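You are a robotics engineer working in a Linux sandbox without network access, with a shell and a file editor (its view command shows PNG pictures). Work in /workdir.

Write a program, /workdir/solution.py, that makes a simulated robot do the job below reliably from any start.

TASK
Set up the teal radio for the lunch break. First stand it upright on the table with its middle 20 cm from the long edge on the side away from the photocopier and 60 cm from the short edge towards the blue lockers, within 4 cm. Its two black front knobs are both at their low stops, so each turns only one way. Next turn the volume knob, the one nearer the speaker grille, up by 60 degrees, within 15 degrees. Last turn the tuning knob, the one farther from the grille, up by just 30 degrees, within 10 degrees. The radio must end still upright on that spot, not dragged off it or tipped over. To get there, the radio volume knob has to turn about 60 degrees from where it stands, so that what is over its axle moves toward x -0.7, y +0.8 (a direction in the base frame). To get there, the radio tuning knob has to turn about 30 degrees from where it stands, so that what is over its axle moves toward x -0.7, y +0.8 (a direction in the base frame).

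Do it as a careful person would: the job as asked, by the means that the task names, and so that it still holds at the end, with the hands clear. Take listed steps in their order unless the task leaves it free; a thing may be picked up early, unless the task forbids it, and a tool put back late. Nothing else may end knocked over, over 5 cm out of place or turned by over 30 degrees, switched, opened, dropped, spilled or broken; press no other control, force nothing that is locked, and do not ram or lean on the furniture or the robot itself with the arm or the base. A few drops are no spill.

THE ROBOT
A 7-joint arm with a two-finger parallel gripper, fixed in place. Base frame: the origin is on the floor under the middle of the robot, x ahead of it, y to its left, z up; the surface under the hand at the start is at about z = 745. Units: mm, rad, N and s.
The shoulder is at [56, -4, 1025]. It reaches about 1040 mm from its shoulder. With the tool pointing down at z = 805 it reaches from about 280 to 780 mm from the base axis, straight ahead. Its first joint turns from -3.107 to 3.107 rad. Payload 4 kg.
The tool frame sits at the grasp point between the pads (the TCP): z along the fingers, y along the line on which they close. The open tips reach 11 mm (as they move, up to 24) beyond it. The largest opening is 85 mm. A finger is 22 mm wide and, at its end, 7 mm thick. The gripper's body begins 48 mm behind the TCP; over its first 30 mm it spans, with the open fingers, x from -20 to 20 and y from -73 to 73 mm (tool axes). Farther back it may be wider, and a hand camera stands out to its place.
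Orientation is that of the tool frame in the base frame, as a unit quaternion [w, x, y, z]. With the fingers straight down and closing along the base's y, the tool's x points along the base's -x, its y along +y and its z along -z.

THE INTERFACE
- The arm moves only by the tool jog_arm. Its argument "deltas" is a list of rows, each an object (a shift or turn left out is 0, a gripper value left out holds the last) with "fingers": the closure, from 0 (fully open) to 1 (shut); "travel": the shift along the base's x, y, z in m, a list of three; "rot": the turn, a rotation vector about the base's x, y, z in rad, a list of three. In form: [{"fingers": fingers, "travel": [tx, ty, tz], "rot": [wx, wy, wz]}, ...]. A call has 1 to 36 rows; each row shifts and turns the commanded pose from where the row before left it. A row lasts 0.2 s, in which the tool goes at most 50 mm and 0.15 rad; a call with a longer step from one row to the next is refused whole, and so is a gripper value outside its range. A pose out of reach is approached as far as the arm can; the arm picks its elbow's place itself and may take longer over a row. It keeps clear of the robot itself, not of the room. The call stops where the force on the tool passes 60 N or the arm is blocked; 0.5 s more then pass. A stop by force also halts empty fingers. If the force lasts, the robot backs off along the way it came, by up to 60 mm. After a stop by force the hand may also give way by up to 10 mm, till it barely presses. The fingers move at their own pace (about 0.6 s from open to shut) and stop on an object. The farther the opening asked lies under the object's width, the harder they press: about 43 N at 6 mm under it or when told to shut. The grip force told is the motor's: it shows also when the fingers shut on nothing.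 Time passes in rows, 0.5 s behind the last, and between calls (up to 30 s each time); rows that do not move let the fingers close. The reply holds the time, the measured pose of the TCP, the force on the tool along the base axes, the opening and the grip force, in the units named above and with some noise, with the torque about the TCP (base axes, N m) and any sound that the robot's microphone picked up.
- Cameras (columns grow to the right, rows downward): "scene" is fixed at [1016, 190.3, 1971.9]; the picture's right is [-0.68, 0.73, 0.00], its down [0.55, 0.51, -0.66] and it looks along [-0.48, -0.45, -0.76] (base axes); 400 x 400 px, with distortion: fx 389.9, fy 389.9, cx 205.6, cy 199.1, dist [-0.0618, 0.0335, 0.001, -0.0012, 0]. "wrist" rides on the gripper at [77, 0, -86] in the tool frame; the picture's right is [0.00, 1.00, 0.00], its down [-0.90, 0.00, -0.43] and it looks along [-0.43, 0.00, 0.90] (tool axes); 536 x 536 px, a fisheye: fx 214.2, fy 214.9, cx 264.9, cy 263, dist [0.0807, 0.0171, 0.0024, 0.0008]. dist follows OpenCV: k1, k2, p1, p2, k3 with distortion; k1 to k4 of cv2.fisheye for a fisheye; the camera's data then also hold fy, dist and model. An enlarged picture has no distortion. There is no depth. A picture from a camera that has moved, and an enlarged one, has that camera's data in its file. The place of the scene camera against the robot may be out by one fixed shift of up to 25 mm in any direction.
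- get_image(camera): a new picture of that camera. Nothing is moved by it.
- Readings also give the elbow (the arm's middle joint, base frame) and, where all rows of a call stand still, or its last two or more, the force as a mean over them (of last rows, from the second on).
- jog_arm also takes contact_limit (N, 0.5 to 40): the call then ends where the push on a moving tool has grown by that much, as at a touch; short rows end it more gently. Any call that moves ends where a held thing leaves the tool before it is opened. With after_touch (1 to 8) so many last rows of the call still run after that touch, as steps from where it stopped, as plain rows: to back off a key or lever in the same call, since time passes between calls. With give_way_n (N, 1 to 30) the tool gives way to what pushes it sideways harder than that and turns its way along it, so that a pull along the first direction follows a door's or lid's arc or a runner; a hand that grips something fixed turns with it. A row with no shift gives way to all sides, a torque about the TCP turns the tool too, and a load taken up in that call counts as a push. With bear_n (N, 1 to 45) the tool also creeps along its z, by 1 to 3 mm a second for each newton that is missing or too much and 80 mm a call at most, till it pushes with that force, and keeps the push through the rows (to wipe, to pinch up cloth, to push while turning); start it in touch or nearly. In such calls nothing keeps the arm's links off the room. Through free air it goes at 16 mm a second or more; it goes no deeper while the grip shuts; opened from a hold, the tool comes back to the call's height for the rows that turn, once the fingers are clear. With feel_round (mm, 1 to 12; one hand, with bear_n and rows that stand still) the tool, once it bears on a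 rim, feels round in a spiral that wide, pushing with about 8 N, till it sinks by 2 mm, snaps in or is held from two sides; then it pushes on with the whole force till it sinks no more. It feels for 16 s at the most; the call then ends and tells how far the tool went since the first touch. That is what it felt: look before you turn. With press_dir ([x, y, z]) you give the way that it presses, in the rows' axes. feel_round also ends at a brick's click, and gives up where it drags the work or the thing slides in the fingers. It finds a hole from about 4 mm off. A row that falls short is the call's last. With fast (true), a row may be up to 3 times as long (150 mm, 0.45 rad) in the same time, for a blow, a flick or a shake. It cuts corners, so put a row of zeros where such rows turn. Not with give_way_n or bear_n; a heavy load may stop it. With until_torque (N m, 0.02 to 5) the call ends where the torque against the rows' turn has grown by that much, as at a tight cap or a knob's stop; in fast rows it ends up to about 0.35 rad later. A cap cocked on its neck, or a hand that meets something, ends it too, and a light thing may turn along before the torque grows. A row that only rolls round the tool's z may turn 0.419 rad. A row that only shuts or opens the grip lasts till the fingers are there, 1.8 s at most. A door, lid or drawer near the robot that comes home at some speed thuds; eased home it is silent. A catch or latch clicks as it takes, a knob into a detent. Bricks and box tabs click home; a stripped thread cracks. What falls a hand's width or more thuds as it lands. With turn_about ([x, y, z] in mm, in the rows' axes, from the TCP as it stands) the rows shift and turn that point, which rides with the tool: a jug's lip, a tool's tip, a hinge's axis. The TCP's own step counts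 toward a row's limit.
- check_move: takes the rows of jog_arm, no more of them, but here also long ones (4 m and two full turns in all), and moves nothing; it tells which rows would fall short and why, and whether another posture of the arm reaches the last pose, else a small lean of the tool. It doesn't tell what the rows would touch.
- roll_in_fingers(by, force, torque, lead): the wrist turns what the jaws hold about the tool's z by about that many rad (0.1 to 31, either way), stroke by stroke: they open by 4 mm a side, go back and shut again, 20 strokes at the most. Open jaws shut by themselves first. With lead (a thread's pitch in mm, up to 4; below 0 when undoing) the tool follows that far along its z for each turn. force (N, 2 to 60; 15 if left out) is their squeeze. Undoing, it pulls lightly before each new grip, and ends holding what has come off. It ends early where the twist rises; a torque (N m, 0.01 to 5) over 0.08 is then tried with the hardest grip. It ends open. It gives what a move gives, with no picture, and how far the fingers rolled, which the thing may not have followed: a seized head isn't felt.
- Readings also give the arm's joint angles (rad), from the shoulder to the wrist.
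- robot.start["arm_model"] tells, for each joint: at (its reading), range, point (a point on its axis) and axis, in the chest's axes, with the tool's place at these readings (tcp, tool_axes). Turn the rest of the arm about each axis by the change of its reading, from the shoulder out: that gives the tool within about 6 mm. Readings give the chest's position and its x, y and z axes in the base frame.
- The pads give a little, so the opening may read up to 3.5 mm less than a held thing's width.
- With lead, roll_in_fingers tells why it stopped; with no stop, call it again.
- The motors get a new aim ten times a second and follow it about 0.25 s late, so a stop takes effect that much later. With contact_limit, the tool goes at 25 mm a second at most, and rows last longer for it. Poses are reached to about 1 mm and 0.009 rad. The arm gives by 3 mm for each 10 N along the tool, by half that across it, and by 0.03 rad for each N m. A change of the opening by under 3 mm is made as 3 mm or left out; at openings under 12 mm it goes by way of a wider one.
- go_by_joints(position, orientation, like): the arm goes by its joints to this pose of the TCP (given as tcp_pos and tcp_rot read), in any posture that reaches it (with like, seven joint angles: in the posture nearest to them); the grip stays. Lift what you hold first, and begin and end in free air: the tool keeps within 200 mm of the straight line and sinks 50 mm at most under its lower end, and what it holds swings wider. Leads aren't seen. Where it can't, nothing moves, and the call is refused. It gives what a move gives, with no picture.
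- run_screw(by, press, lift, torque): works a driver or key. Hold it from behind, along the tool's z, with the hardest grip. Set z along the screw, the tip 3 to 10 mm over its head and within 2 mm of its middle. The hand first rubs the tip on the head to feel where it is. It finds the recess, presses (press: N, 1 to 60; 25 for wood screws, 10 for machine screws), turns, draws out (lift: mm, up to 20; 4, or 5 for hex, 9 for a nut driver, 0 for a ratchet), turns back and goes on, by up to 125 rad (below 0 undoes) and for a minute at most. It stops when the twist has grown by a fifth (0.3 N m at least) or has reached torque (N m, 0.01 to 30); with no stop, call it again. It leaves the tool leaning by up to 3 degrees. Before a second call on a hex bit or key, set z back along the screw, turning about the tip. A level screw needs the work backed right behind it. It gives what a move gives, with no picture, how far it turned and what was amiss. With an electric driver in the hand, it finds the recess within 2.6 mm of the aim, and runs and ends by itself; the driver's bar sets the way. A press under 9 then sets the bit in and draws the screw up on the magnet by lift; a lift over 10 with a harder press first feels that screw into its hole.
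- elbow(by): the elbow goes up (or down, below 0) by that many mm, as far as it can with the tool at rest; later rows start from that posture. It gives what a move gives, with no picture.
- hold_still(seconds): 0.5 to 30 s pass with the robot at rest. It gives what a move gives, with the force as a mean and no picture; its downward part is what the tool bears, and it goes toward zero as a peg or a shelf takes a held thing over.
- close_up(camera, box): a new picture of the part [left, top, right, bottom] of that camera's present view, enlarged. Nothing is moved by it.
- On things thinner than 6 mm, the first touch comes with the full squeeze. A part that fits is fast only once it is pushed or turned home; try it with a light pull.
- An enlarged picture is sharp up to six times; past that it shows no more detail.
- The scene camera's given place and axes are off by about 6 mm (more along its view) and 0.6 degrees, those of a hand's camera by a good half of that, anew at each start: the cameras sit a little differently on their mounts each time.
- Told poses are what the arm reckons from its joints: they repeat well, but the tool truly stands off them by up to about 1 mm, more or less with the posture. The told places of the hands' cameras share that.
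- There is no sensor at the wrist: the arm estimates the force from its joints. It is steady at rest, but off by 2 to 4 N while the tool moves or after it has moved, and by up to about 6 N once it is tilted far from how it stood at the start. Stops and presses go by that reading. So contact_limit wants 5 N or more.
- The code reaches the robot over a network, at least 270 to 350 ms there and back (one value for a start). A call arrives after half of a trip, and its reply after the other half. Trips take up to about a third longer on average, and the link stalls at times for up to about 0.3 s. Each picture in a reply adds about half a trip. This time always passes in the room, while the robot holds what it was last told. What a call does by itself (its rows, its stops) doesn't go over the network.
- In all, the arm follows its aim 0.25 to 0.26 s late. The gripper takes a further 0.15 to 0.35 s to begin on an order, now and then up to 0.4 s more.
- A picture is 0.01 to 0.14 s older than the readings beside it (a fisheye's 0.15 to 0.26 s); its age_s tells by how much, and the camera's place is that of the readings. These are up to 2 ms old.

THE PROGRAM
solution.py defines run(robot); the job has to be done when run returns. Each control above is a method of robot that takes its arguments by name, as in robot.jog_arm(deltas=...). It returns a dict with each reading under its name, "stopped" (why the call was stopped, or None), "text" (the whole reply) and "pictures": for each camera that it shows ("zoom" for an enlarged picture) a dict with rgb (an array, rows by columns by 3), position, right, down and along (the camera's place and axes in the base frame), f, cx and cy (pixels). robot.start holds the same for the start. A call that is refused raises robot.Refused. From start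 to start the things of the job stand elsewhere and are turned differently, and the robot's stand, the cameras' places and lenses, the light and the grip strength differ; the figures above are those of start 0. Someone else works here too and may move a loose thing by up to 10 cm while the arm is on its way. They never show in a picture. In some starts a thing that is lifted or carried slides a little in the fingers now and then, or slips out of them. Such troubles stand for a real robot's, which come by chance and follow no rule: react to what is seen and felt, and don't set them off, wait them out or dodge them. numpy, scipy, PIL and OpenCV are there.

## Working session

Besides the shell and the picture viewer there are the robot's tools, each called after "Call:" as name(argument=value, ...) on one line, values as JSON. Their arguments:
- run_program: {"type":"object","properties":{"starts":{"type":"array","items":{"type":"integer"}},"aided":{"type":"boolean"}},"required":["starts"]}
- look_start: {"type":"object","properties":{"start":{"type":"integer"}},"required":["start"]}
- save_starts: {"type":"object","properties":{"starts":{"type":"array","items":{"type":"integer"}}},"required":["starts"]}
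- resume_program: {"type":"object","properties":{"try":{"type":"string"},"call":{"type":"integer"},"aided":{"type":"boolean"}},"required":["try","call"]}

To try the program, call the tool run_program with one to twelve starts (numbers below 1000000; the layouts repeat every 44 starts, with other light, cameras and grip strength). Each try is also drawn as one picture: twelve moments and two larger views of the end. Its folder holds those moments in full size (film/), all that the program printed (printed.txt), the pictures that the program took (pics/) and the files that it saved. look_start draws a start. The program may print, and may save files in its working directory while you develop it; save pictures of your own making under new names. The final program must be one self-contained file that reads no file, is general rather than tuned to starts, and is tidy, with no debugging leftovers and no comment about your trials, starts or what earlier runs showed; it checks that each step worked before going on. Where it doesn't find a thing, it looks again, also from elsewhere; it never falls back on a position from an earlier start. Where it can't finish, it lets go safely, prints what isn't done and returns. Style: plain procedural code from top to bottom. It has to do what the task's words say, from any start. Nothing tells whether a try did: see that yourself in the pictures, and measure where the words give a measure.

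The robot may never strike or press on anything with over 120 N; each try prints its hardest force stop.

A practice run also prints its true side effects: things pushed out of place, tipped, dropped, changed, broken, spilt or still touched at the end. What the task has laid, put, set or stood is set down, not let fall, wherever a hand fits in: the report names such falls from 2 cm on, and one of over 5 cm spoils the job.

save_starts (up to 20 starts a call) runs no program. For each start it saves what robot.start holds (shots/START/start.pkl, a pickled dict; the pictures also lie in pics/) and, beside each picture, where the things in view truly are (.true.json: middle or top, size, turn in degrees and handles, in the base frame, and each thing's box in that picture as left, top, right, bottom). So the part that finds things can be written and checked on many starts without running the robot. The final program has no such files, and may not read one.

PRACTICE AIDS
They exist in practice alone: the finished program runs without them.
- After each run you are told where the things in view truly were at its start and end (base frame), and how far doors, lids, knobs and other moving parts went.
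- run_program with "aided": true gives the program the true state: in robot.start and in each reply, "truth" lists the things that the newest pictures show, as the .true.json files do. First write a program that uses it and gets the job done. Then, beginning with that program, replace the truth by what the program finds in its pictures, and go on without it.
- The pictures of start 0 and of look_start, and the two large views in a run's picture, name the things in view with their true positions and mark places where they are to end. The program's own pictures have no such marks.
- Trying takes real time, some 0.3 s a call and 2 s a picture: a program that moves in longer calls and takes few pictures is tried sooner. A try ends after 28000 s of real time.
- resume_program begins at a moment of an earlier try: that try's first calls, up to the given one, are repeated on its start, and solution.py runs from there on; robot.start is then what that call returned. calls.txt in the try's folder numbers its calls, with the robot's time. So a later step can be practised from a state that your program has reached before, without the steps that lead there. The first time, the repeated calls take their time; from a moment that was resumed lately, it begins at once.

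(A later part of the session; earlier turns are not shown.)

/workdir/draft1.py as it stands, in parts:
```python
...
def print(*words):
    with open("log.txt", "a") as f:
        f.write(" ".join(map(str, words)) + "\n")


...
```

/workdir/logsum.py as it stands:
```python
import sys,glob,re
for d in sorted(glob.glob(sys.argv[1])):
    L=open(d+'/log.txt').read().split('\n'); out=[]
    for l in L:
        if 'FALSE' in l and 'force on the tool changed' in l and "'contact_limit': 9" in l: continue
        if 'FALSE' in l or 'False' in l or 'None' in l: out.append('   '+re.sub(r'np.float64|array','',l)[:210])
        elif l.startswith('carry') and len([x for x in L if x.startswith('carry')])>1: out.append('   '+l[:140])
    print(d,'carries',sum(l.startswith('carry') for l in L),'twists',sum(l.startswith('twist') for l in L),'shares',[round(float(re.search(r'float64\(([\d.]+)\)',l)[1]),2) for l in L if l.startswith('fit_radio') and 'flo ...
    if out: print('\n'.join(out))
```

```bash
cd /workdir && grep see_knob runs/013_start30/log.txt | sed -E 's/np.float64|array//g' | cut -c1-75; python logsum.py 'runs/013_start0' | cut -c1-170
cp clean.py solution.py && python - <<'EOF'
import ast,re
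src=open('/workdir/solution.py').read(); t=ast.parse(src)
names=[n.name for n in t.body if isinstance(n,ast.FunctionDef)]+[x.id for n in t.body if isinstance(n,ast.Assign) for x in ast.walk(n.targets[0]) if isinstance(x,ast.Name)]
print('unused:',[n for n in names if len(re.findall(r'\b'+n+r'\b',src))<2])
print('open/print:',re.findall(r'.*(?:open\(|print\().*',src))
EOF
sed -n '/standing the radio on its spot$/,$p' solution.py | tail -95
```

```text
see_knob (([  82.51, -503.56,  801.  ]), (0.0008292600714572331)) 49.1 op 8
see_knob (([  82.77, -503.06,  801.  ]), (-0.005867188959389431)) 51.6 op 8
see_knob (([  83.02, -502.57,  801.  ]), (-0.007726167509743075)) 54.2 op 3
see_knob (([  81.27, -502.79,  801.  ]), (1.0479432589387683)) 67.3 op 38.4
see_knob (([  80.22, -548.79,  801.  ]), (-0.008553944525674931)) 69.2 op 3
see_knob (([  80.22, -548.79,  801.  ]), (-0.004091516127024441)) 71.4 op 3
see_knob (([  80.47, -549.04,  801.  ]), (-0.000840999232388355)) 73.8 op 3
see_knob (([  80.97, -548.79,  801.  ]), (-0.00409103084565937)) 76.4 op 38
see_knob (([  81.02, -502.54,  801.  ]), (1.0514135428630755)) 87.8 op 38.1
see_knob (([  81.28, -502.05,  801.  ]), (1.049247326443763)) 90.1 op 38.1 
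see_knob (([  79.73, -548.53,  801.  ]), (0.5042039982794035)) 93.1 op 38.1
runs/013_start0 carries 2 twists 2 shares [1.0, 1.0, 1.0, 1.0, 1.0, 0.97, 1.0, 0.86, 1.0]
   carry [  98.8 -454.6   -1.7] 38.4 op 11.5 F [2.4, -0.2, -8.0] z 961.0 q7 2.538
   carry [  98.5  -453.6    -1.58] 65.9 op 11.5 F [1.3, 1.1, -10.3] z 960.2 q7 -0.154
unused: ['run']
open/print: ['                print("The radio stands on its spot, with both knobs turned up.")', '        print("Stopped:", trouble)', '    print("Not done:", ", ".join(undone) or "the last look at the radio")']
        shift_tool(arm, (GRIP_Z - 3 - tcp(arm)[2]) * UP, step=4, contact_limit=9)
    if 2 < arm["now"]["opening"] < 40:
        set_fingers(arm, ROUND_HANDLE)
    rise(arm)
    set_fingers(arm, OPEN)


# ---------------------------------------------------------------- turning the knobs

def knob_pose(face, radio, roll, gap):
    """The tool's pose with its tips that far in front of a knob's face, rolled about the knob's axle."""
    right, back, _ = turned(UP, radio[2]).T
    fingers = back * np.cos(KNOB_TILT) - UP * np.sin(KNOB_TILT)
    axes = turned(back, roll) @ np.column_stack([np.cross(right, fingers), right, fingers])
    return face - gap * back - TCP_TO_TIPS * axes[:, 2], axes


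def look_for_knob(arm, radio, along):
    """Looks at a knob from before it, from more spots if need be. Gives its face and its pointer's angle, or None."""
    for spot in KNOB_VIEWS:
        if not follow(arm, [knob_pose(on_radio(radio, spot), radio, 0.0, 0.0)], step=22):
            break
        face, pointer = see_knob(arm, radio, along)
        if pointer is not None:
            return face, pointer
    return None


def twist_knob(arm, radio, along, face, angle):
    """Grips a knob, turns it about its axle, lets go and backs off. False if the knob wasn't there to grip."""
    roll = KNOB_FIRST_ROLL - min(angle, 0.0)
    if not follow(arm, [knob_pose(face, radio, roll, 25.0)], step=20, fingers=ROUND_KNOB):
        return False
    from_near, _ = see_knob(arm, radio, along)
    if from_near is None or np.linalg.norm(from_near - face) > 6:
        return False
    face = (face + from_near) / 2
    gripped = follow(arm, [knob_pose(face, radio, roll, -KNOB_BITE)], step=5, contact_limit=7)
    if gripped:
        set_fingers(arm, ON_KNOB)
        gripped = abs(arm["now"]["opening"] - 2 * KNOB_RADIUS) < 3.5
    if gripped:
        rolls = np.linspace(roll, roll + angle, int(abs(angle) / 0.08) + 2)[1:]
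        follow(arm, [knob_pose(face, radio, part, -KNOB_BITE) for part in rolls])
    set_fingers(arm, ROUND_KNOB)
    shift_tool(arm, -36 * turned(UP, radio[2])[:, 1], step=10)
    return gripped


def turn_knobs(arm, radio, low_stops, done):
    """Turns the knobs in order until each pointer shows its turn. Leaves off if the radio isn't where it was."""
    first_view, _ = knob_pose(on_radio(radio, KNOB_VIEWS[0]), radio, 0.0, 0.0)
    if not (go_above(arm, [*first_view[:2], HOVER_Z], wrap(radio[2] + np.pi / 2)) and still_there(arm, radio)):
        return
    for _ in range(6):
        for name, (along, wanted) in KNOBS.items():
            seen = look_for_knob(arm, radio, along)
            if seen is None:
                return
            face, pointer = seen
            missing = wrap(low_stops.setdefault(name, pointer) + wanted - pointer)
            done[name] = abs(missing) < KNOB_SLACK
            if not done[name]:
                break
        if done[name] or not twist_knob(arm, radio, along, face, missing):
            return


# ---------------------------------------------------------------- the job

def run(robot):
    arm = {"robot": robot, "now": robot.start, "mount error": np.zeros(3)}
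    done = dict.fromkeys([PLACING, *KNOBS], False)
    low_stops = {}
    try:
        radio, goal = survey(arm)
        for _ in range(MOST_ROUNDS):
            radio = hover_over_radio(arm, radio, goal)
            distance, degrees = (25, 10) if low_stops else (15, 6)
            done[PLACING] = is_near(radio, goal, distance, degrees)
            if all(done.values()):
                print("The radio stands on its spot, with both knobs turned up.")
                return
            if done[PLACING]:
                turn_knobs(arm, radio, low_stops, done)
            else:
                heading, turn = grip_plan(radio, goal)
                if grip_handle(arm, radio, heading):
                    radio = carry(arm, radio, np.append(goal[:2], radio[2] + turn))
                let_go(arm)
    except (RuntimeError, robot.Refused) as trouble:
        print("Stopped:", trouble)
    let_go(arm)
    undone = [step for step in done if not done[step]]
    print("Not done:", ", ".join(undone) or "the last look at the radio")
```

```bash
cd /workdir && cmp clean.py solution.py && wc -l solution.py && cat solution.py
```

```text
614 solution.py
"""Stands the teal radio on its spot, then turns up its volume knob and its tuning knob.

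Lengths are in mm and angles in rad. The radio's own axes: x along it towards the knobs' end,
y from its front to its back, z up from the table. A radio pose is (x, y, heading of its own x).
"arm" is a dict with the robot, its newest readings and the mounting error of its hand camera.
"""
import cv2
import numpy as np
from scipy.ndimage import map_coordinates
from scipy.optimize import least_squares
from scipy.spatial.transform import Rotation

UP = np.array([0.0, 0.0, 1.0])

# The room: the table is to the robot's right, with the photocopier beyond it and the lockers ahead.
TABLE_Z = 745.0
TO_LOCKERS = np.array([1.0, 0.0, 0.0])
AWAY_FROM_COPIER = np.array([0.0, 1.0, 0.0])

# The job: the spot, and for each knob its place along the radio and its clockwise turn.
FROM_LONG_EDGE = 200.0
FROM_SHORT_EDGE = 600.0
PLACING = "standing the radio on its spot"
KNOBS = {"turning up the volume knob": (52.0, np.radians(60)),
         "turning up the tuning knob": (99.0, np.radians(30))}

# The radio's shape.
BODY_MIDDLE = np.array([0.0, 0.0, 84.0])
BODY_HALF = np.array([128.0, 42.0, 69.5])
BODY_ROUNDING = 19.5
HANDLE_Z = 184.0
KNOB_FACE_Y = -61.0
KNOB_Z = 56.0
KNOB_RADIUS = 12.7
KNOB_LENGTH = 16.2
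KNOB_CHAMFER = 2.7

# The arm, the hand, and the fingers' closures.
SHOULDER = np.array([60.0, 0.0, 1025.0])
WRIST_REACH = 712.0
WRIST_TO_TCP = 310.0
ROLL_RANGE = np.radians(168)
TCP_TO_TIPS = 23.0
OPEN, ROUND_HANDLE, ROUND_KNOB, ON_KNOB, SHUT = 0.0, 0.45, 0.55, 0.74, 1.0

# How the job is done.
SURVEY_SPOTS = ([0, -420, 1200], [250, -300, 1200], [400, -370, 1170])
SPARE_SPOTS = ([150, -480, 1180], [450, -180, 1180], [-150, -330, 1200], [330, -480, 1120])
HOVER_Z = TABLE_Z + 295
GRIP_Z = TABLE_Z + HANDLE_Z + 13
CARRY_LIFT = 18.5
LANE_LENGTH = 210.0
KNOB_VIEWS = ([62, -151, 64], [30, -170, 100], [85, -165, 90])  # the fingertips, in the radio's own axes
KNOB_TILT = np.radians(25)
KNOB_FIRST_ROLL = np.radians(-22)
KNOB_BITE = 10.0
KNOB_SLACK = np.radians(4)
MOST_ROUNDS = 24


# ---------------------------------------------------------------- geometry

def unit(vectors):
    return vectors / np.linalg.norm(vectors, axis=-1, keepdims=True)


def wrap(angle):
    return (angle + np.pi) % (2 * np.pi) - np.pi


def turned(axis, angle):
    return Rotation.from_rotvec(axis * angle).as_matrix()


def level(heading):
    return np.array([np.cos(heading), np.sin(heading), 0.0])


def grid(*axes):
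    return np.stack(np.meshgrid(*axes, indexing="ij"), -1).reshape(-1, len(axes))


def on_radio(pose, points):
    """Points in the radio's own axes, brought into the base frame."""
    return np.asarray(points, float) @ turned(UP, pose[2]).T + [pose[0], pose[1], TABLE_Z]


def is_near(pose, other, distance, degrees):
    return np.hypot(*(pose - other)[:2]) < distance and abs(wrap(pose[2] - other[2])) < np.radians(degrees)


def tcp(arm):
    return np.array(arm["now"]["tcp_pos"], float)


def orientation(reading):
    w, x, y, z = reading["tcp_rot"]
    return Rotation.from_quat([x, y, z, w]).as_matrix()


# ---------------------------------------------------------------- cameras

def camera_axes(picture):
    return np.array([picture["right"], picture["down"], picture["along"]], float)


def project(picture, points):
    """The pixels of points in a picture of the hand's fisheye, or in an enlarged one."""
    seen = (points - picture["position"]) @ camera_axes(picture).T
    if picture.get("model") == "fisheye":
        radius = np.linalg.norm(seen[..., :2], axis=-1, keepdims=True) + 1e-9
        angle = np.arctan2(radius, seen[..., 2:])
        flat = seen[..., :2] / radius * angle * np.polyval([*picture["dist"][::-1], 1.0], angle ** 2)
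    else:
        flat = seen[..., :2] / seen[..., 2:]
    return flat * [picture["f"], picture.get("fy", picture["f"])] + [picture["cx"], picture["cy"]]


def rays(picture, pixels):
    """The directions in which pixels of a fisheye picture look."""
    lens = np.array([[picture["f"], 0, picture["cx"]], [0, picture["fy"], picture["cy"]], [0, 0, 1]])
    flat = cv2.fisheye.undistortPoints(pixels.reshape(-1, 1, 2).copy(), lens, np.asarray(picture["dist"], float))
    return unit(np.column_stack([flat.reshape(-1, 2), np.ones(len(flat))]) @ camera_axes(picture))


def in_view(picture, pixels):
    half = picture["rgb"].shape[0] / 2
    return np.linalg.norm(pixels - half, axis=-1) < half - 5


def sample(image, pixels):
    return map_coordinates(image, [pixels[..., 1], pixels[..., 0]], order=1, mode="nearest")


def fit_dark_outline(picture, brightness, points, outward, freedoms):
    """The shift, made of the given freedoms, that lays points on a dark thing's outline; and the contrast there."""
    best = np.zeros(3)
    for reach, step in ((14.0, 1.0), (1.5, 0.25)):
        shifts = best + grid(*[np.arange(-reach, reach + step, step)] * len(freedoms)) @ freedoms
        outer = sample(brightness, project(picture, points + 0.8 * outward + shifts[:, None]))
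        inner = sample(brightness, project(picture, points - 0.8 * outward + shifts[:, None]))
        contrast = ((outer - inner) / (outer + inner + 1)).mean(1)
        best = shifts[contrast.argmax()]
    return best, contrast.max()


def mount_error(start, pictures):
    """How far the hand camera sits from its stated place, in its own axes, judged by the open finger pads."""
    stated, tool = start["pictures"]["wrist"], orientation(start)
    mounted = dict(stated, position=(stated["position"] - start["tcp_pos"]) @ tool,
                   **{axis: stated[axis] @ tool for axis in ("right", "down", "along")})
    pad_edges = (([-5, 42.5, 11], [5, 42.5, 11], [0, -1, 0]),
                 ([-11, 42.5, 3], [-11, 42.5, -12], [0, -1, 0]),
                 ([10.3, 43.5, 9.3], [10.3, 47.5, 9.3], [0.83, 0, 0.56]))
    points = np.vstack([np.linspace(a, b, 5) * [1, side, 1] for a, b, _ in pad_edges for side in (-1, 1)])
    outward = np.vstack([np.linspace(n, n, 5) * [1, side, 1] for _, _, n in pad_edges for side in (-1, 1)])
    brightness = cv2.GaussianBlur(np.max([picture["rgb"].mean(2) for picture in pictures], 0), (0, 0), 0.8)
    shift, contrast = fit_dark_outline(mounted, brightness, points, outward, np.eye(3))
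    return -camera_axes(mounted) @ shift if contrast > 0.2 else np.zeros(3)


def corrected(picture, error):
    return dict(picture, position=picture["position"] + error @ camera_axes(picture))


def hand_picture(arm):
    return corrected(arm["robot"].get_image(camera="wrist")["pictures"]["wrist"], arm["mount error"])


# ---------------------------------------------------------------- seeing the table

def edge_evidence(pictures, normal, offsets, stretch):
    """From 0 to 1, how well the pictures agree on an edge in the table's plane, across and along a line."""
    plane = offsets[:, None, None] * normal + stretch[:, None] * np.cross(normal, UP) + TABLE_Z * UP
    total, views = 0.0, 0
    for picture in pictures:
        pixels = project(picture, plane)
        flat = np.log(np.dstack([sample(colour, pixels) for colour in cv2.split(picture["rgb"] + 20.0)]))
        step = np.linalg.norm(np.gradient(cv2.GaussianBlur(flat, (0, 0), sigmaX=3, sigmaY=1.5), axis=0), axis=2)
        strength = np.minimum(step / 0.025, 1.0) * step / cv2.dilate(step + 1e-9, np.ones((11, 1)))
        total = total + in_view(picture, pixels) * np.log(strength + 0.02)
        views = views + in_view(picture, pixels)
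    return (views > 1) * np.exp(total / np.maximum(views, 1))


def find_edge(pictures, outward, offsets, stretch):
    """The table's edge that faces about that way, as its outward normal and its offset, or None."""
    normals = [turned(UP, slant) @ outward for slant in np.radians(np.arange(-4, 4.1, 0.5))]
    middle = stretch.mean() * np.cross(outward, UP)
    scores = np.array([edge_evidence(pictures, normal, offsets + middle @ normal, stretch).mean(1)
                       for normal in normals])
    best, at = np.unravel_index(scores.argmax(), scores.shape)
    rival = scores[:, np.abs(offsets - offsets[at]) > 30].max()
    if scores.max() < max(0.35, 1.15 * rival):
        return None
    return normals[best], offsets[at] + middle @ normals[best]


def find_goal(pictures, radio):
    """The pose that the radio is to end in, with its front away from the lockers, or None.

    The long edge is found first, and the short edge is sought where the long one ends.
    """
    middle = on_radio(radio, [0, 0, 0])
    stretch = middle @ TO_LOCKERS + np.arange(-480, 900, 8.0)
    offsets = np.arange(middle @ AWAY_FROM_COPIER - 40, -60, 2.0)
    long_edge = find_edge(pictures, AWAY_FROM_COPIER, offsets, stretch[:100])
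    if long_edge is None:
        return None
    normal, offset = long_edge
    presence = edge_evidence(pictures, normal, offset + np.arange(-16, 17, 2.0), stretch)[6:11].max(0)
    corner = stretch[np.cumsum(presence - 0.6 * np.median(presence[:100]) - 0.1).argmax()]
    short_edge = find_edge(pictures, TO_LOCKERS, corner + np.arange(-80, 140, 2.0), np.arange(60, 400, 8.0) - offset)
    if short_edge is None:
        return None
    x, y = np.linalg.solve([normal[:2], short_edge[0][:2]], [offset - FROM_LONG_EDGE, short_edge[1] - FROM_SHORT_EDGE])
    return np.array([x, y, np.arctan2(-normal[1], -normal[0])])


# ---------------------------------------------------------------- seeing the radio

def teal(picture):
    """1 where the picture is teal, once the colour cast of its bright parts is taken out, else 0."""
    colours = cv2.GaussianBlur(picture["rgb"].astype(np.float32), (0, 0), 0.7)
    bright = colours[colours.min(2) >= np.percentile(colours.min(2), 75)]
    red, green, blue = cv2.split(colours / np.median(bright / bright.mean(1, keepdims=True), 0))
    low, high = np.minimum(green, blue), np.maximum(green, blue)
    return ((low - red > 0.16 * (high + 25)) & (high - low < 0.5 * (high - red))).astype(np.float32)


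def rough_radio(pictures):
    """Where the radio's top best fits the teal in pictures from above (front and back not told apart), or None."""
    xs, ys = np.arange(-500, 900, 8.0), np.arange(-1000, -100, 8.0)
    cells = grid(xs, ys, [TABLE_Z + BODY_MIDDLE[2] + BODY_HALF[2] - 10])
    votes, views = 0.0, 0
    for picture in pictures:
        pixels = project(picture, cells)
        below = in_view(picture, pixels) & (unit(cells - picture["position"])[:, 2] < -0.5)
        votes = votes + below * sample(teal(picture), pixels)
        views = views + below
    share = (votes / np.maximum(views, min(2, len(pictures)))).reshape(len(xs), len(ys))
    window = grid(*[np.arange(-160, 161, 8.0)] * 2, [0.0])
    best_fit, best_pose = 0.3, None
    for heading in np.radians(np.arange(0, 180, 6)):
        beyond = (np.abs(window @ turned(UP, heading)) - BODY_HALF)[:, :2].max(1).reshape(41, 41)
        top, rim = beyond < 0, (beyond > 4) & (beyond < 24)
        fit = cv2.filter2D(share, -1, top / top.sum() - 0.4 * rim / rim.sum(), borderType=cv2.BORDER_CONSTANT)
        if fit.max() > best_fit:
            i, j = np.unravel_index(fit.argmax(), fit.shape)
            best_fit, best_pose = fit.max(), np.array([xs[i], ys[j], heading])
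    return best_pose


def facing(pictures, pose):
    """The pose or its half turn, whichever has the grille and the aerial where the pictures show no teal."""
    grille = (grid(np.arange(-100, 10, 10), [-43], np.arange(40, 125, 10)), [0, -1, 0], 0.3)
    aerial = (grid(np.arange(-100, 70, 5), [31.5], [160]), UP, 0.8)
    choices = (pose, np.array([pose[0], pose[1], wrap(pose[2] + np.pi)]))
    evidence = [0.0, 0.0]
    for picture in pictures:
        mask = teal(picture)
        for index, choice in enumerate(choices):
            for patch, normal, least_squareness in (grille, aerial):
                points = on_radio(choice, patch)
                pixels = project(picture, points)
                squareness = unit(picture["position"] - points.mean(0)) @ turned(UP, choice[2]) @ normal
                weight = max(0.0, squareness - least_squareness)
                evidence[index] += weight * np.mean(in_view(picture, pixels) * (0.5 - sample(mask, pixels)))
    return choices[int(np.argmax(evidence))]


def outline_gaps(pose, origin, directions):
    """By how much each ray misses the radio's body; below 0 where it goes through."""
    axes = turned(UP, pose[2])
    origin, directions = (origin - on_radio(pose, BODY_MIDDLE)) @ axes, directions @ axes
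    depths = np.linspace(-160, 160, 81) - (directions @ origin)[:, None]
    beyond = np.abs(origin + depths[..., None] * directions[:, None]) - (BODY_HALF - BODY_ROUNDING)
    return (np.linalg.norm(np.maximum(beyond, 0), axis=-1) + np.minimum(beyond.max(-1), 0)).min(1) - BODY_ROUNDING


def teal_outline(picture, pose):
    """Evenly spaced rays round the convex hull of the teal near a radio pose, or None."""
    patches, _ = cv2.findContours(teal(picture).astype(np.uint8), cv2.RETR_EXTERNAL, cv2.CHAIN_APPROX_NONE)
    pixels = np.vstack([patch for patch in patches if len(patch) > 30] or patches).reshape(-1, 2)
    directions = rays(picture, pixels.astype(float))
    directions = directions[(outline_gaps(pose, picture["position"], directions) < 30) & (directions[:, 2] < -0.2)]
    if len(directions) < 100:
        return None
    flat = (directions[:, :2] / directions[:, 2:]).astype(np.float32)
    corners = directions[cv2.convexHull(flat, returnPoints=False).ravel()]
    return unit(np.vstack([np.linspace(a, b, int(np.linalg.norm(a - b) / 0.015) + 1, endpoint=False)
                           for a, b in zip(corners, np.roll(corners, 1, 0))]))


def fit_radio(picture):
    """The upright radio's pose, or None, from its outline in a picture from above; and the share that fits."""
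    pose = rough_radio([picture])
    directions = None if pose is None else teal_outline(picture, pose)
    if directions is None:
        return None, 0.0
    for tolerance in (10.0, 3.0):
        fit = least_squares(outline_gaps, pose, args=(picture["position"], directions), loss="arctan",
                            f_scale=tolerance, x_scale=[1, 1, 0.01], max_nfev=30)
        pose = fit.x
    return pose, np.mean(np.abs(fit.fun) < 3)


def still_there(arm, radio):
    """Whether a new picture shows the radio where it was last seen."""
    seen, _ = fit_radio(hand_picture(arm))
    return seen is not None and any(is_near(seen + [0, 0, half_turn], radio, 12, 6) for half_turn in (0, np.pi))


# ---------------------------------------------------------------- seeing a knob

def find_knob_face(picture, expected, axes):
    """The middle of the face of a dark knob near the expected place, or None."""
    right, back = axes[:, 0], axes[:, 1]
    aside = unit(np.cross(picture["position"] - expected, back))
    arc = np.radians(np.arange(-88, 89, 8))[:, None]
    far_side = np.sin(arc) * aside + np.cos(arc) * np.cross(aside, back)
    outline = np.vstack([KNOB_CHAMFER * back + KNOB_RADIUS * far_side, KNOB_LENGTH * back - KNOB_RADIUS * far_side])
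    green = cv2.GaussianBlur(picture["rgb"][..., 1].astype(float), (0, 0), 1.0)
    shift, contrast = fit_dark_outline(picture, green, expected + outline, np.vstack([far_side, -far_side]),
                                       np.array([right, back]))
    return expected + shift if contrast > 0.08 else None


def read_pointer(picture, face, axes):
    """The angle of the white bar on a knob's face, clockwise from the top, or None."""
    spots = grid(*[np.linspace(-12, 12, 121)] * 2)
    whiteness = cv2.GaussianBlur(picture["rgb"].astype(float), (0, 0), 1.0).min(2)
    white = sample(whiteness, project(picture, face + spots @ [axes[:, 0], UP]))
    on_face = np.linalg.norm(spots, axis=1) < KNOB_RADIUS - 1
    dark, bright = np.percentile(white[on_face], [50, 98])
    marked = (on_face & (white > (dark + bright) / 2)).reshape(121, 121).astype(np.uint8)
    _, labels, stats, _ = cv2.connectedComponentsWithStats(marked)
    if bright < 1.6 * dark or len(stats) < 2:
        return None
    bar = spots[labels.ravel() == 1 + stats[1:, cv2.CC_STAT_AREA].argmax()]
    spreads, directions = np.linalg.eigh(np.cov(bar.T))
    pointer = directions[:, 1] * np.sign(directions[:, 1] @ bar.mean(0))
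    if spreads[1] < 4 * spreads[0] or np.linalg.norm(bar.mean(0) - 7 * pointer) > 3:
        return None
    return np.arctan2(*pointer)


def see_knob(arm, radio, along):
    """The middle of a knob's face and its pointer's angle, from an enlarged picture; None for what isn't seen."""
    expected, axes = on_radio(radio, [along, KNOB_FACE_Y, KNOB_Z]), turned(UP, radio[2])
    whole = hand_picture(arm)
    column, row = project(whole, expected)
    half = 42 * whole["f"] / np.linalg.norm(expected - whole["position"])
    box = [int(edge) for edge in (column - half, row - half, column + half, row + half)]
    picture = corrected(arm["robot"].close_up(camera="wrist", box=box)["pictures"]["zoom"], arm["mount error"])
    face = find_knob_face(picture, expected, axes)
    return face, None if face is None else read_pointer(picture, face, axes)


# ---------------------------------------------------------------- moving

def bearing(point):
    return np.arctan2(point[1] - SHOULDER[1], point[0] - SHOULDER[0])


def hand_heading(arm):
    """The heading of the tool's x, counted on through the turn that the last joint has made."""
    side = orientation(arm["now"])[:, 1]
    about = bearing(tcp(arm)) + arm["now"]["joint angles"][6]
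    return about + wrap(np.arctan2(side[1], side[0]) + np.pi / 2 - about)


def pointing_down(point, heading):
    """The tool's axes when it points down at that point, leaning only as far as the arm's reach calls for."""
    upright = np.column_stack([level(heading), level(heading - np.pi / 2), -UP])
    for lean in np.radians(np.arange(0, 30, 0.5)):
        leaning = turned(level(bearing(point) - np.pi / 2), lean) @ upright
        if np.linalg.norm(point - WRIST_TO_TCP * leaning[:, 2] - SHOULDER) < WRIST_REACH:
            break
    return leaning


def follow(arm, poses, step=40.0, fingers=None, **options):
    """Takes the tool through poses (point, axes), by at most a step to a row. True if it got to the last one."""
    rows, point, axes = [], tcp(arm), orientation(arm["now"])
    for next_point, next_axes in poses:
        travel, turn = next_point - point, Rotation.from_matrix(next_axes @ axes.T).as_rotvec()
        count = int(max(np.linalg.norm(travel) / step, np.linalg.norm(turn) / 0.13)) + 1
        rows += [{"travel": (travel / count / 1000).tolist(), "rot": (turn / count).tolist()}] * count
        point, axes = next_point, next_axes
    if fingers is not None:
        rows[0] = dict(rows[0], fingers=fingers)
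    for first in range(0, len(rows), 36):
        arm["now"] = arm["robot"].jog_arm(deltas=rows[first:first + 36], **options)
        if arm["now"]["stopped"]:
            return False
    miss = Rotation.from_matrix(axes @ orientation(arm["now"]).T).magnitude()
    return np.linalg.norm(tcp(arm) - point) < 8 and miss < 0.06


def shift_tool(arm, travel, **options):
    return follow(arm, [(tcp(arm) + travel, orientation(arm["now"]))], **options)


def set_fingers(arm, closure):
    arm["now"] = arm["robot"].jog_arm(deltas=[{"fingers": closure}])


def rise(arm):
    """Brings the hand straight up to the height at which it clears everything, and points it down."""
    point = np.append(tcp(arm)[:2], max(tcp(arm)[2], HOVER_Z))
    axes = pointing_down(point, hand_heading(arm))
    if point[2] - tcp(arm)[2] > 5 or axes[:, 2] @ orientation(arm["now"])[:, 2] < 0.999:
        follow(arm, [(point, axes)], step=30)


def go_above(arm, point, heading):
    """Goes, open and pointing down, over all on the table to a point; the hand turns through the headings between."""
    rise(arm)
    start, end = np.append(tcp(arm), hand_heading(arm)), np.append(point, heading)
    count = int(max(np.linalg.norm((end - start)[:3]) / 35, abs(end[3] - start[3]) / 0.11)) + 1
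    way = np.linspace(start, end, count + 1)[1:]
    return follow(arm, [(stop[:3], pointing_down(stop[:3], stop[3])) for stop in way], fingers=OPEN)


# ---------------------------------------------------------------- standing the radio on its spot

def survey(arm):
    """Looks over the table from high up, from more spots if need be. Gives the radio's rough pose and its goal."""
    taken = []
    for spot in SURVEY_SPOTS + SPARE_SPOTS:
        go_above(arm, spot, -np.pi / 2)
        taken.append(arm["robot"].get_image(camera="wrist")["pictures"]["wrist"])
        if len(taken) < len(SURVEY_SPOTS):
            continue
        arm["mount error"] = mount_error(arm["robot"].start, taken)
        pictures = [corrected(picture, arm["mount error"]) for picture in taken]
        radio = rough_radio(pictures[-3:])
        goal = None if radio is None else find_goal(pictures, radio)
        if goal is not None:
            return facing(pictures[-3:], radio), goal
    raise RuntimeError("the radio or the table's edges could not be found")


def grip_plan(radio, goal):
    """The hand's heading on the handle and the turn to give the radio, as far as the wrist's range goes."""
    short_way = wrap(goal[2] - radio[2])
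    plans = []
    for heading in radio[2] + np.pi * np.arange(-3, 4):
        roll = heading - bearing(radio)
        if abs(roll) > ROLL_RANGE:
            continue
        for wanted in (short_way, short_way - np.copysign(2 * np.pi, short_way)):
            turn = np.clip(heading + wanted, bearing(goal) - ROLL_RANGE, bearing(goal) + ROLL_RANGE) - heading
            plans.append((20 * abs(wanted - turn) + abs(wanted) + 0.1 * abs(roll), heading, turn))
    return min(plans)[1:]


def hover_over_radio(arm, radio, goal):
    """Brings the hand over the upright radio, following it if it isn't where it was. Gives its exact pose."""
    for _ in range(6):
        go_above(arm, [radio[0], radio[1], HOVER_Z], grip_plan(radio, goal)[0])
        picture = hand_picture(arm)
        seen, share = fit_radio(picture)
        seen = None if seen is None else facing([picture], seen)
        if seen is not None and not is_near(seen, radio, 20, 10):
            radio = seen
        elif share > 0.55:
            return seen
        else:
            radio, _ = survey(arm)
    raise RuntimeError("the radio was not seen standing upright")


def holds_handle(arm):
    return 8 < arm["now"]["opening"] < 18


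def grip_handle(arm, radio, heading):
    """Goes down to the handle in two stages, looking after each, and grips it. True if it holds it."""
    point = np.array([radio[0], radio[1], GRIP_Z])
    if not (go_above(arm, point + 40 * UP, heading) and still_there(arm, radio)):
        return False
    set_fingers(arm, ROUND_HANDLE)
    if not (follow(arm, [(point, pointing_down(point, heading))], step=5, contact_limit=8) and still_there(arm, radio)):
        return False
    set_fingers(arm, SHUT)
    return holds_handle(arm)


def carry_way(radio, end):
    """Radio poses that lead unturned into the lane along the table's long edge, then turning along it to the end."""
    lane = np.array([np.clip(radio[0], end[0] - LANE_LENGTH, end[0] + LANE_LENGTH), end[1], radio[2]])
    way = []
    for first, last in ((radio, lane), (lane, end)):
        count = int(max(np.hypot(*(last - first)[:2]) / 16, abs(last[2] - first[2]) / 0.08)) + 1
        way += list(np.linspace(first, last, count + 1)[1:])
    return way


def carry(arm, radio, end):
    """Carries the gripped radio just above the table for as long as the hand bears it. Gives about where it is."""
    unloaded, heading = arm["now"]["ft_force"][2], hand_heading(arm)
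    offset, axes = tcp(arm) + CARRY_LIFT * UP - on_radio(radio, [0, 0, 0]), orientation(arm["now"])
    poses = []
    for pose in carry_way(radio, end):
        turn = turned(UP, pose[2] - radio[2])
        poses.append((on_radio(pose, [0, 0, 0]) + turn @ offset, turn @ axes))
    shift_tool(arm, CARRY_LIFT * UP, step=5)
    for first in range(0, len(poses), 8):
        bears = holds_handle(arm) and unloaded - arm["now"]["ft_force"][2] > 5
        if not (bears and follow(arm, poses[first:first + 8])):
            break
    return np.append(tcp(arm)[:2], wrap(radio[2] + hand_heading(arm) - heading))


def let_go(arm):
    """Sets the radio down if the hand still has it, frees the handle, rises and opens."""
    if holds_handle(arm) and tcp(arm)[2] > GRIP_Z + 2:
        shift_tool(arm, (GRIP_Z - 3 - tcp(arm)[2]) * UP, step=4, contact_limit=9)
    if 2 < arm["now"]["opening"] < 40:
        set_fingers(arm, ROUND_HANDLE)
    rise(arm)
    set_fingers(arm, OPEN)


# ---------------------------------------------------------------- turning the knobs

def knob_pose(face, radio, roll, gap):
    """The tool's pose with its tips that far in front of a knob's face, rolled about the knob's axle."""
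    right, back, _ = turned(UP, radio[2]).T
    fingers = back * np.cos(KNOB_TILT) - UP * np.sin(KNOB_TILT)
    axes = turned(back, roll) @ np.column_stack([np.cross(right, fingers), right, fingers])
    return face - gap * back - TCP_TO_TIPS * axes[:, 2], axes


def look_for_knob(arm, radio, along):
    """Looks at a knob from before it, from more spots if need be. Gives its face and its pointer's angle, or None."""
    for spot in KNOB_VIEWS:
        if not follow(arm, [knob_pose(on_radio(radio, spot), radio, 0.0, 0.0)], step=22):
            break
        face, pointer = see_knob(arm, radio, along)
        if pointer is not None:
            return face, pointer
    return None


def twist_knob(arm, radio, along, face, angle):
    """Grips a knob, turns it about its axle, lets go and backs off. False if the knob wasn't there to grip."""
    roll = KNOB_FIRST_ROLL - min(angle, 0.0)
    if not follow(arm, [knob_pose(face, radio, roll, 25.0)], step=20, fingers=ROUND_KNOB):
        return False
    from_near, _ = see_knob(arm, radio, along)
    if from_near is None or np.linalg.norm(from_near - face) > 6:
        return False
    face = (face + from_near) / 2
    gripped = follow(arm, [knob_pose(face, radio, roll, -KNOB_BITE)], step=5, contact_limit=7)
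    if gripped:
        set_fingers(arm, ON_KNOB)
        gripped = abs(arm["now"]["opening"] - 2 * KNOB_RADIUS) < 3.5
    if gripped:
        rolls = np.linspace(roll, roll + angle, int(abs(angle) / 0.08) + 2)[1:]
        follow(arm, [knob_pose(face, radio, part, -KNOB_BITE) for part in rolls])
    set_fingers(arm, ROUND_KNOB)
    shift_tool(arm, -36 * turned(UP, radio[2])[:, 1], step=10)
    return gripped


def turn_knobs(arm, radio, low_stops, done):
    """Turns the knobs in order until each pointer shows its turn. Leaves off if the radio isn't where it was."""
    first_view, _ = knob_pose(on_radio(radio, KNOB_VIEWS[0]), radio, 0.0, 0.0)
    if not (go_above(arm, [*first_view[:2], HOVER_Z], wrap(radio[2] + np.pi / 2)) and still_there(arm, radio)):
        return
    for _ in range(6):
        for name, (along, wanted) in KNOBS.items():
            seen = look_for_knob(arm, radio, along)
            if seen is None:
                return
            face, pointer = seen
            missing = wrap(low_stops.setdefault(name, pointer) + wanted - pointer)
            done[name] = abs(missing) < KNOB_SLACK
            if not done[name]:
                break
        if done[name] or not twist_knob(arm, radio, along, face, missing):
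            return


# ---------------------------------------------------------------- the job

def run(robot):
    arm = {"robot": robot, "now": robot.start, "mount error": np.zeros(3)}
    done = dict.fromkeys([PLACING, *KNOBS], False)
    low_stops = {}
    try:
        radio, goal = survey(arm)
        for _ in range(MOST_ROUNDS):
            radio = hover_over_radio(arm, radio, goal)
            distance, degrees = (25, 10) if low_stops else (15, 6)
            done[PLACING] = is_near(radio, goal, distance, degrees)
            if all(done.values()):
                print("The radio stands on its spot, with both knobs turned up.")
                return
            if done[PLACING]:
                turn_knobs(arm, radio, low_stops, done)
            else:
                heading, turn = grip_plan(radio, goal)
                if grip_handle(arm, radio, heading):
                    radio = carry(arm, radio, np.append(goal[:2], radio[2] + turn))
                let_go(arm)
    except (RuntimeError, robot.Refused) as trouble:
        print("Stopped:", trouble)
    let_go(arm)
    undone = [step for step in done if not done[step]]
    print("Not done:", ", ".join(undone) or "the last look at the radio")
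```

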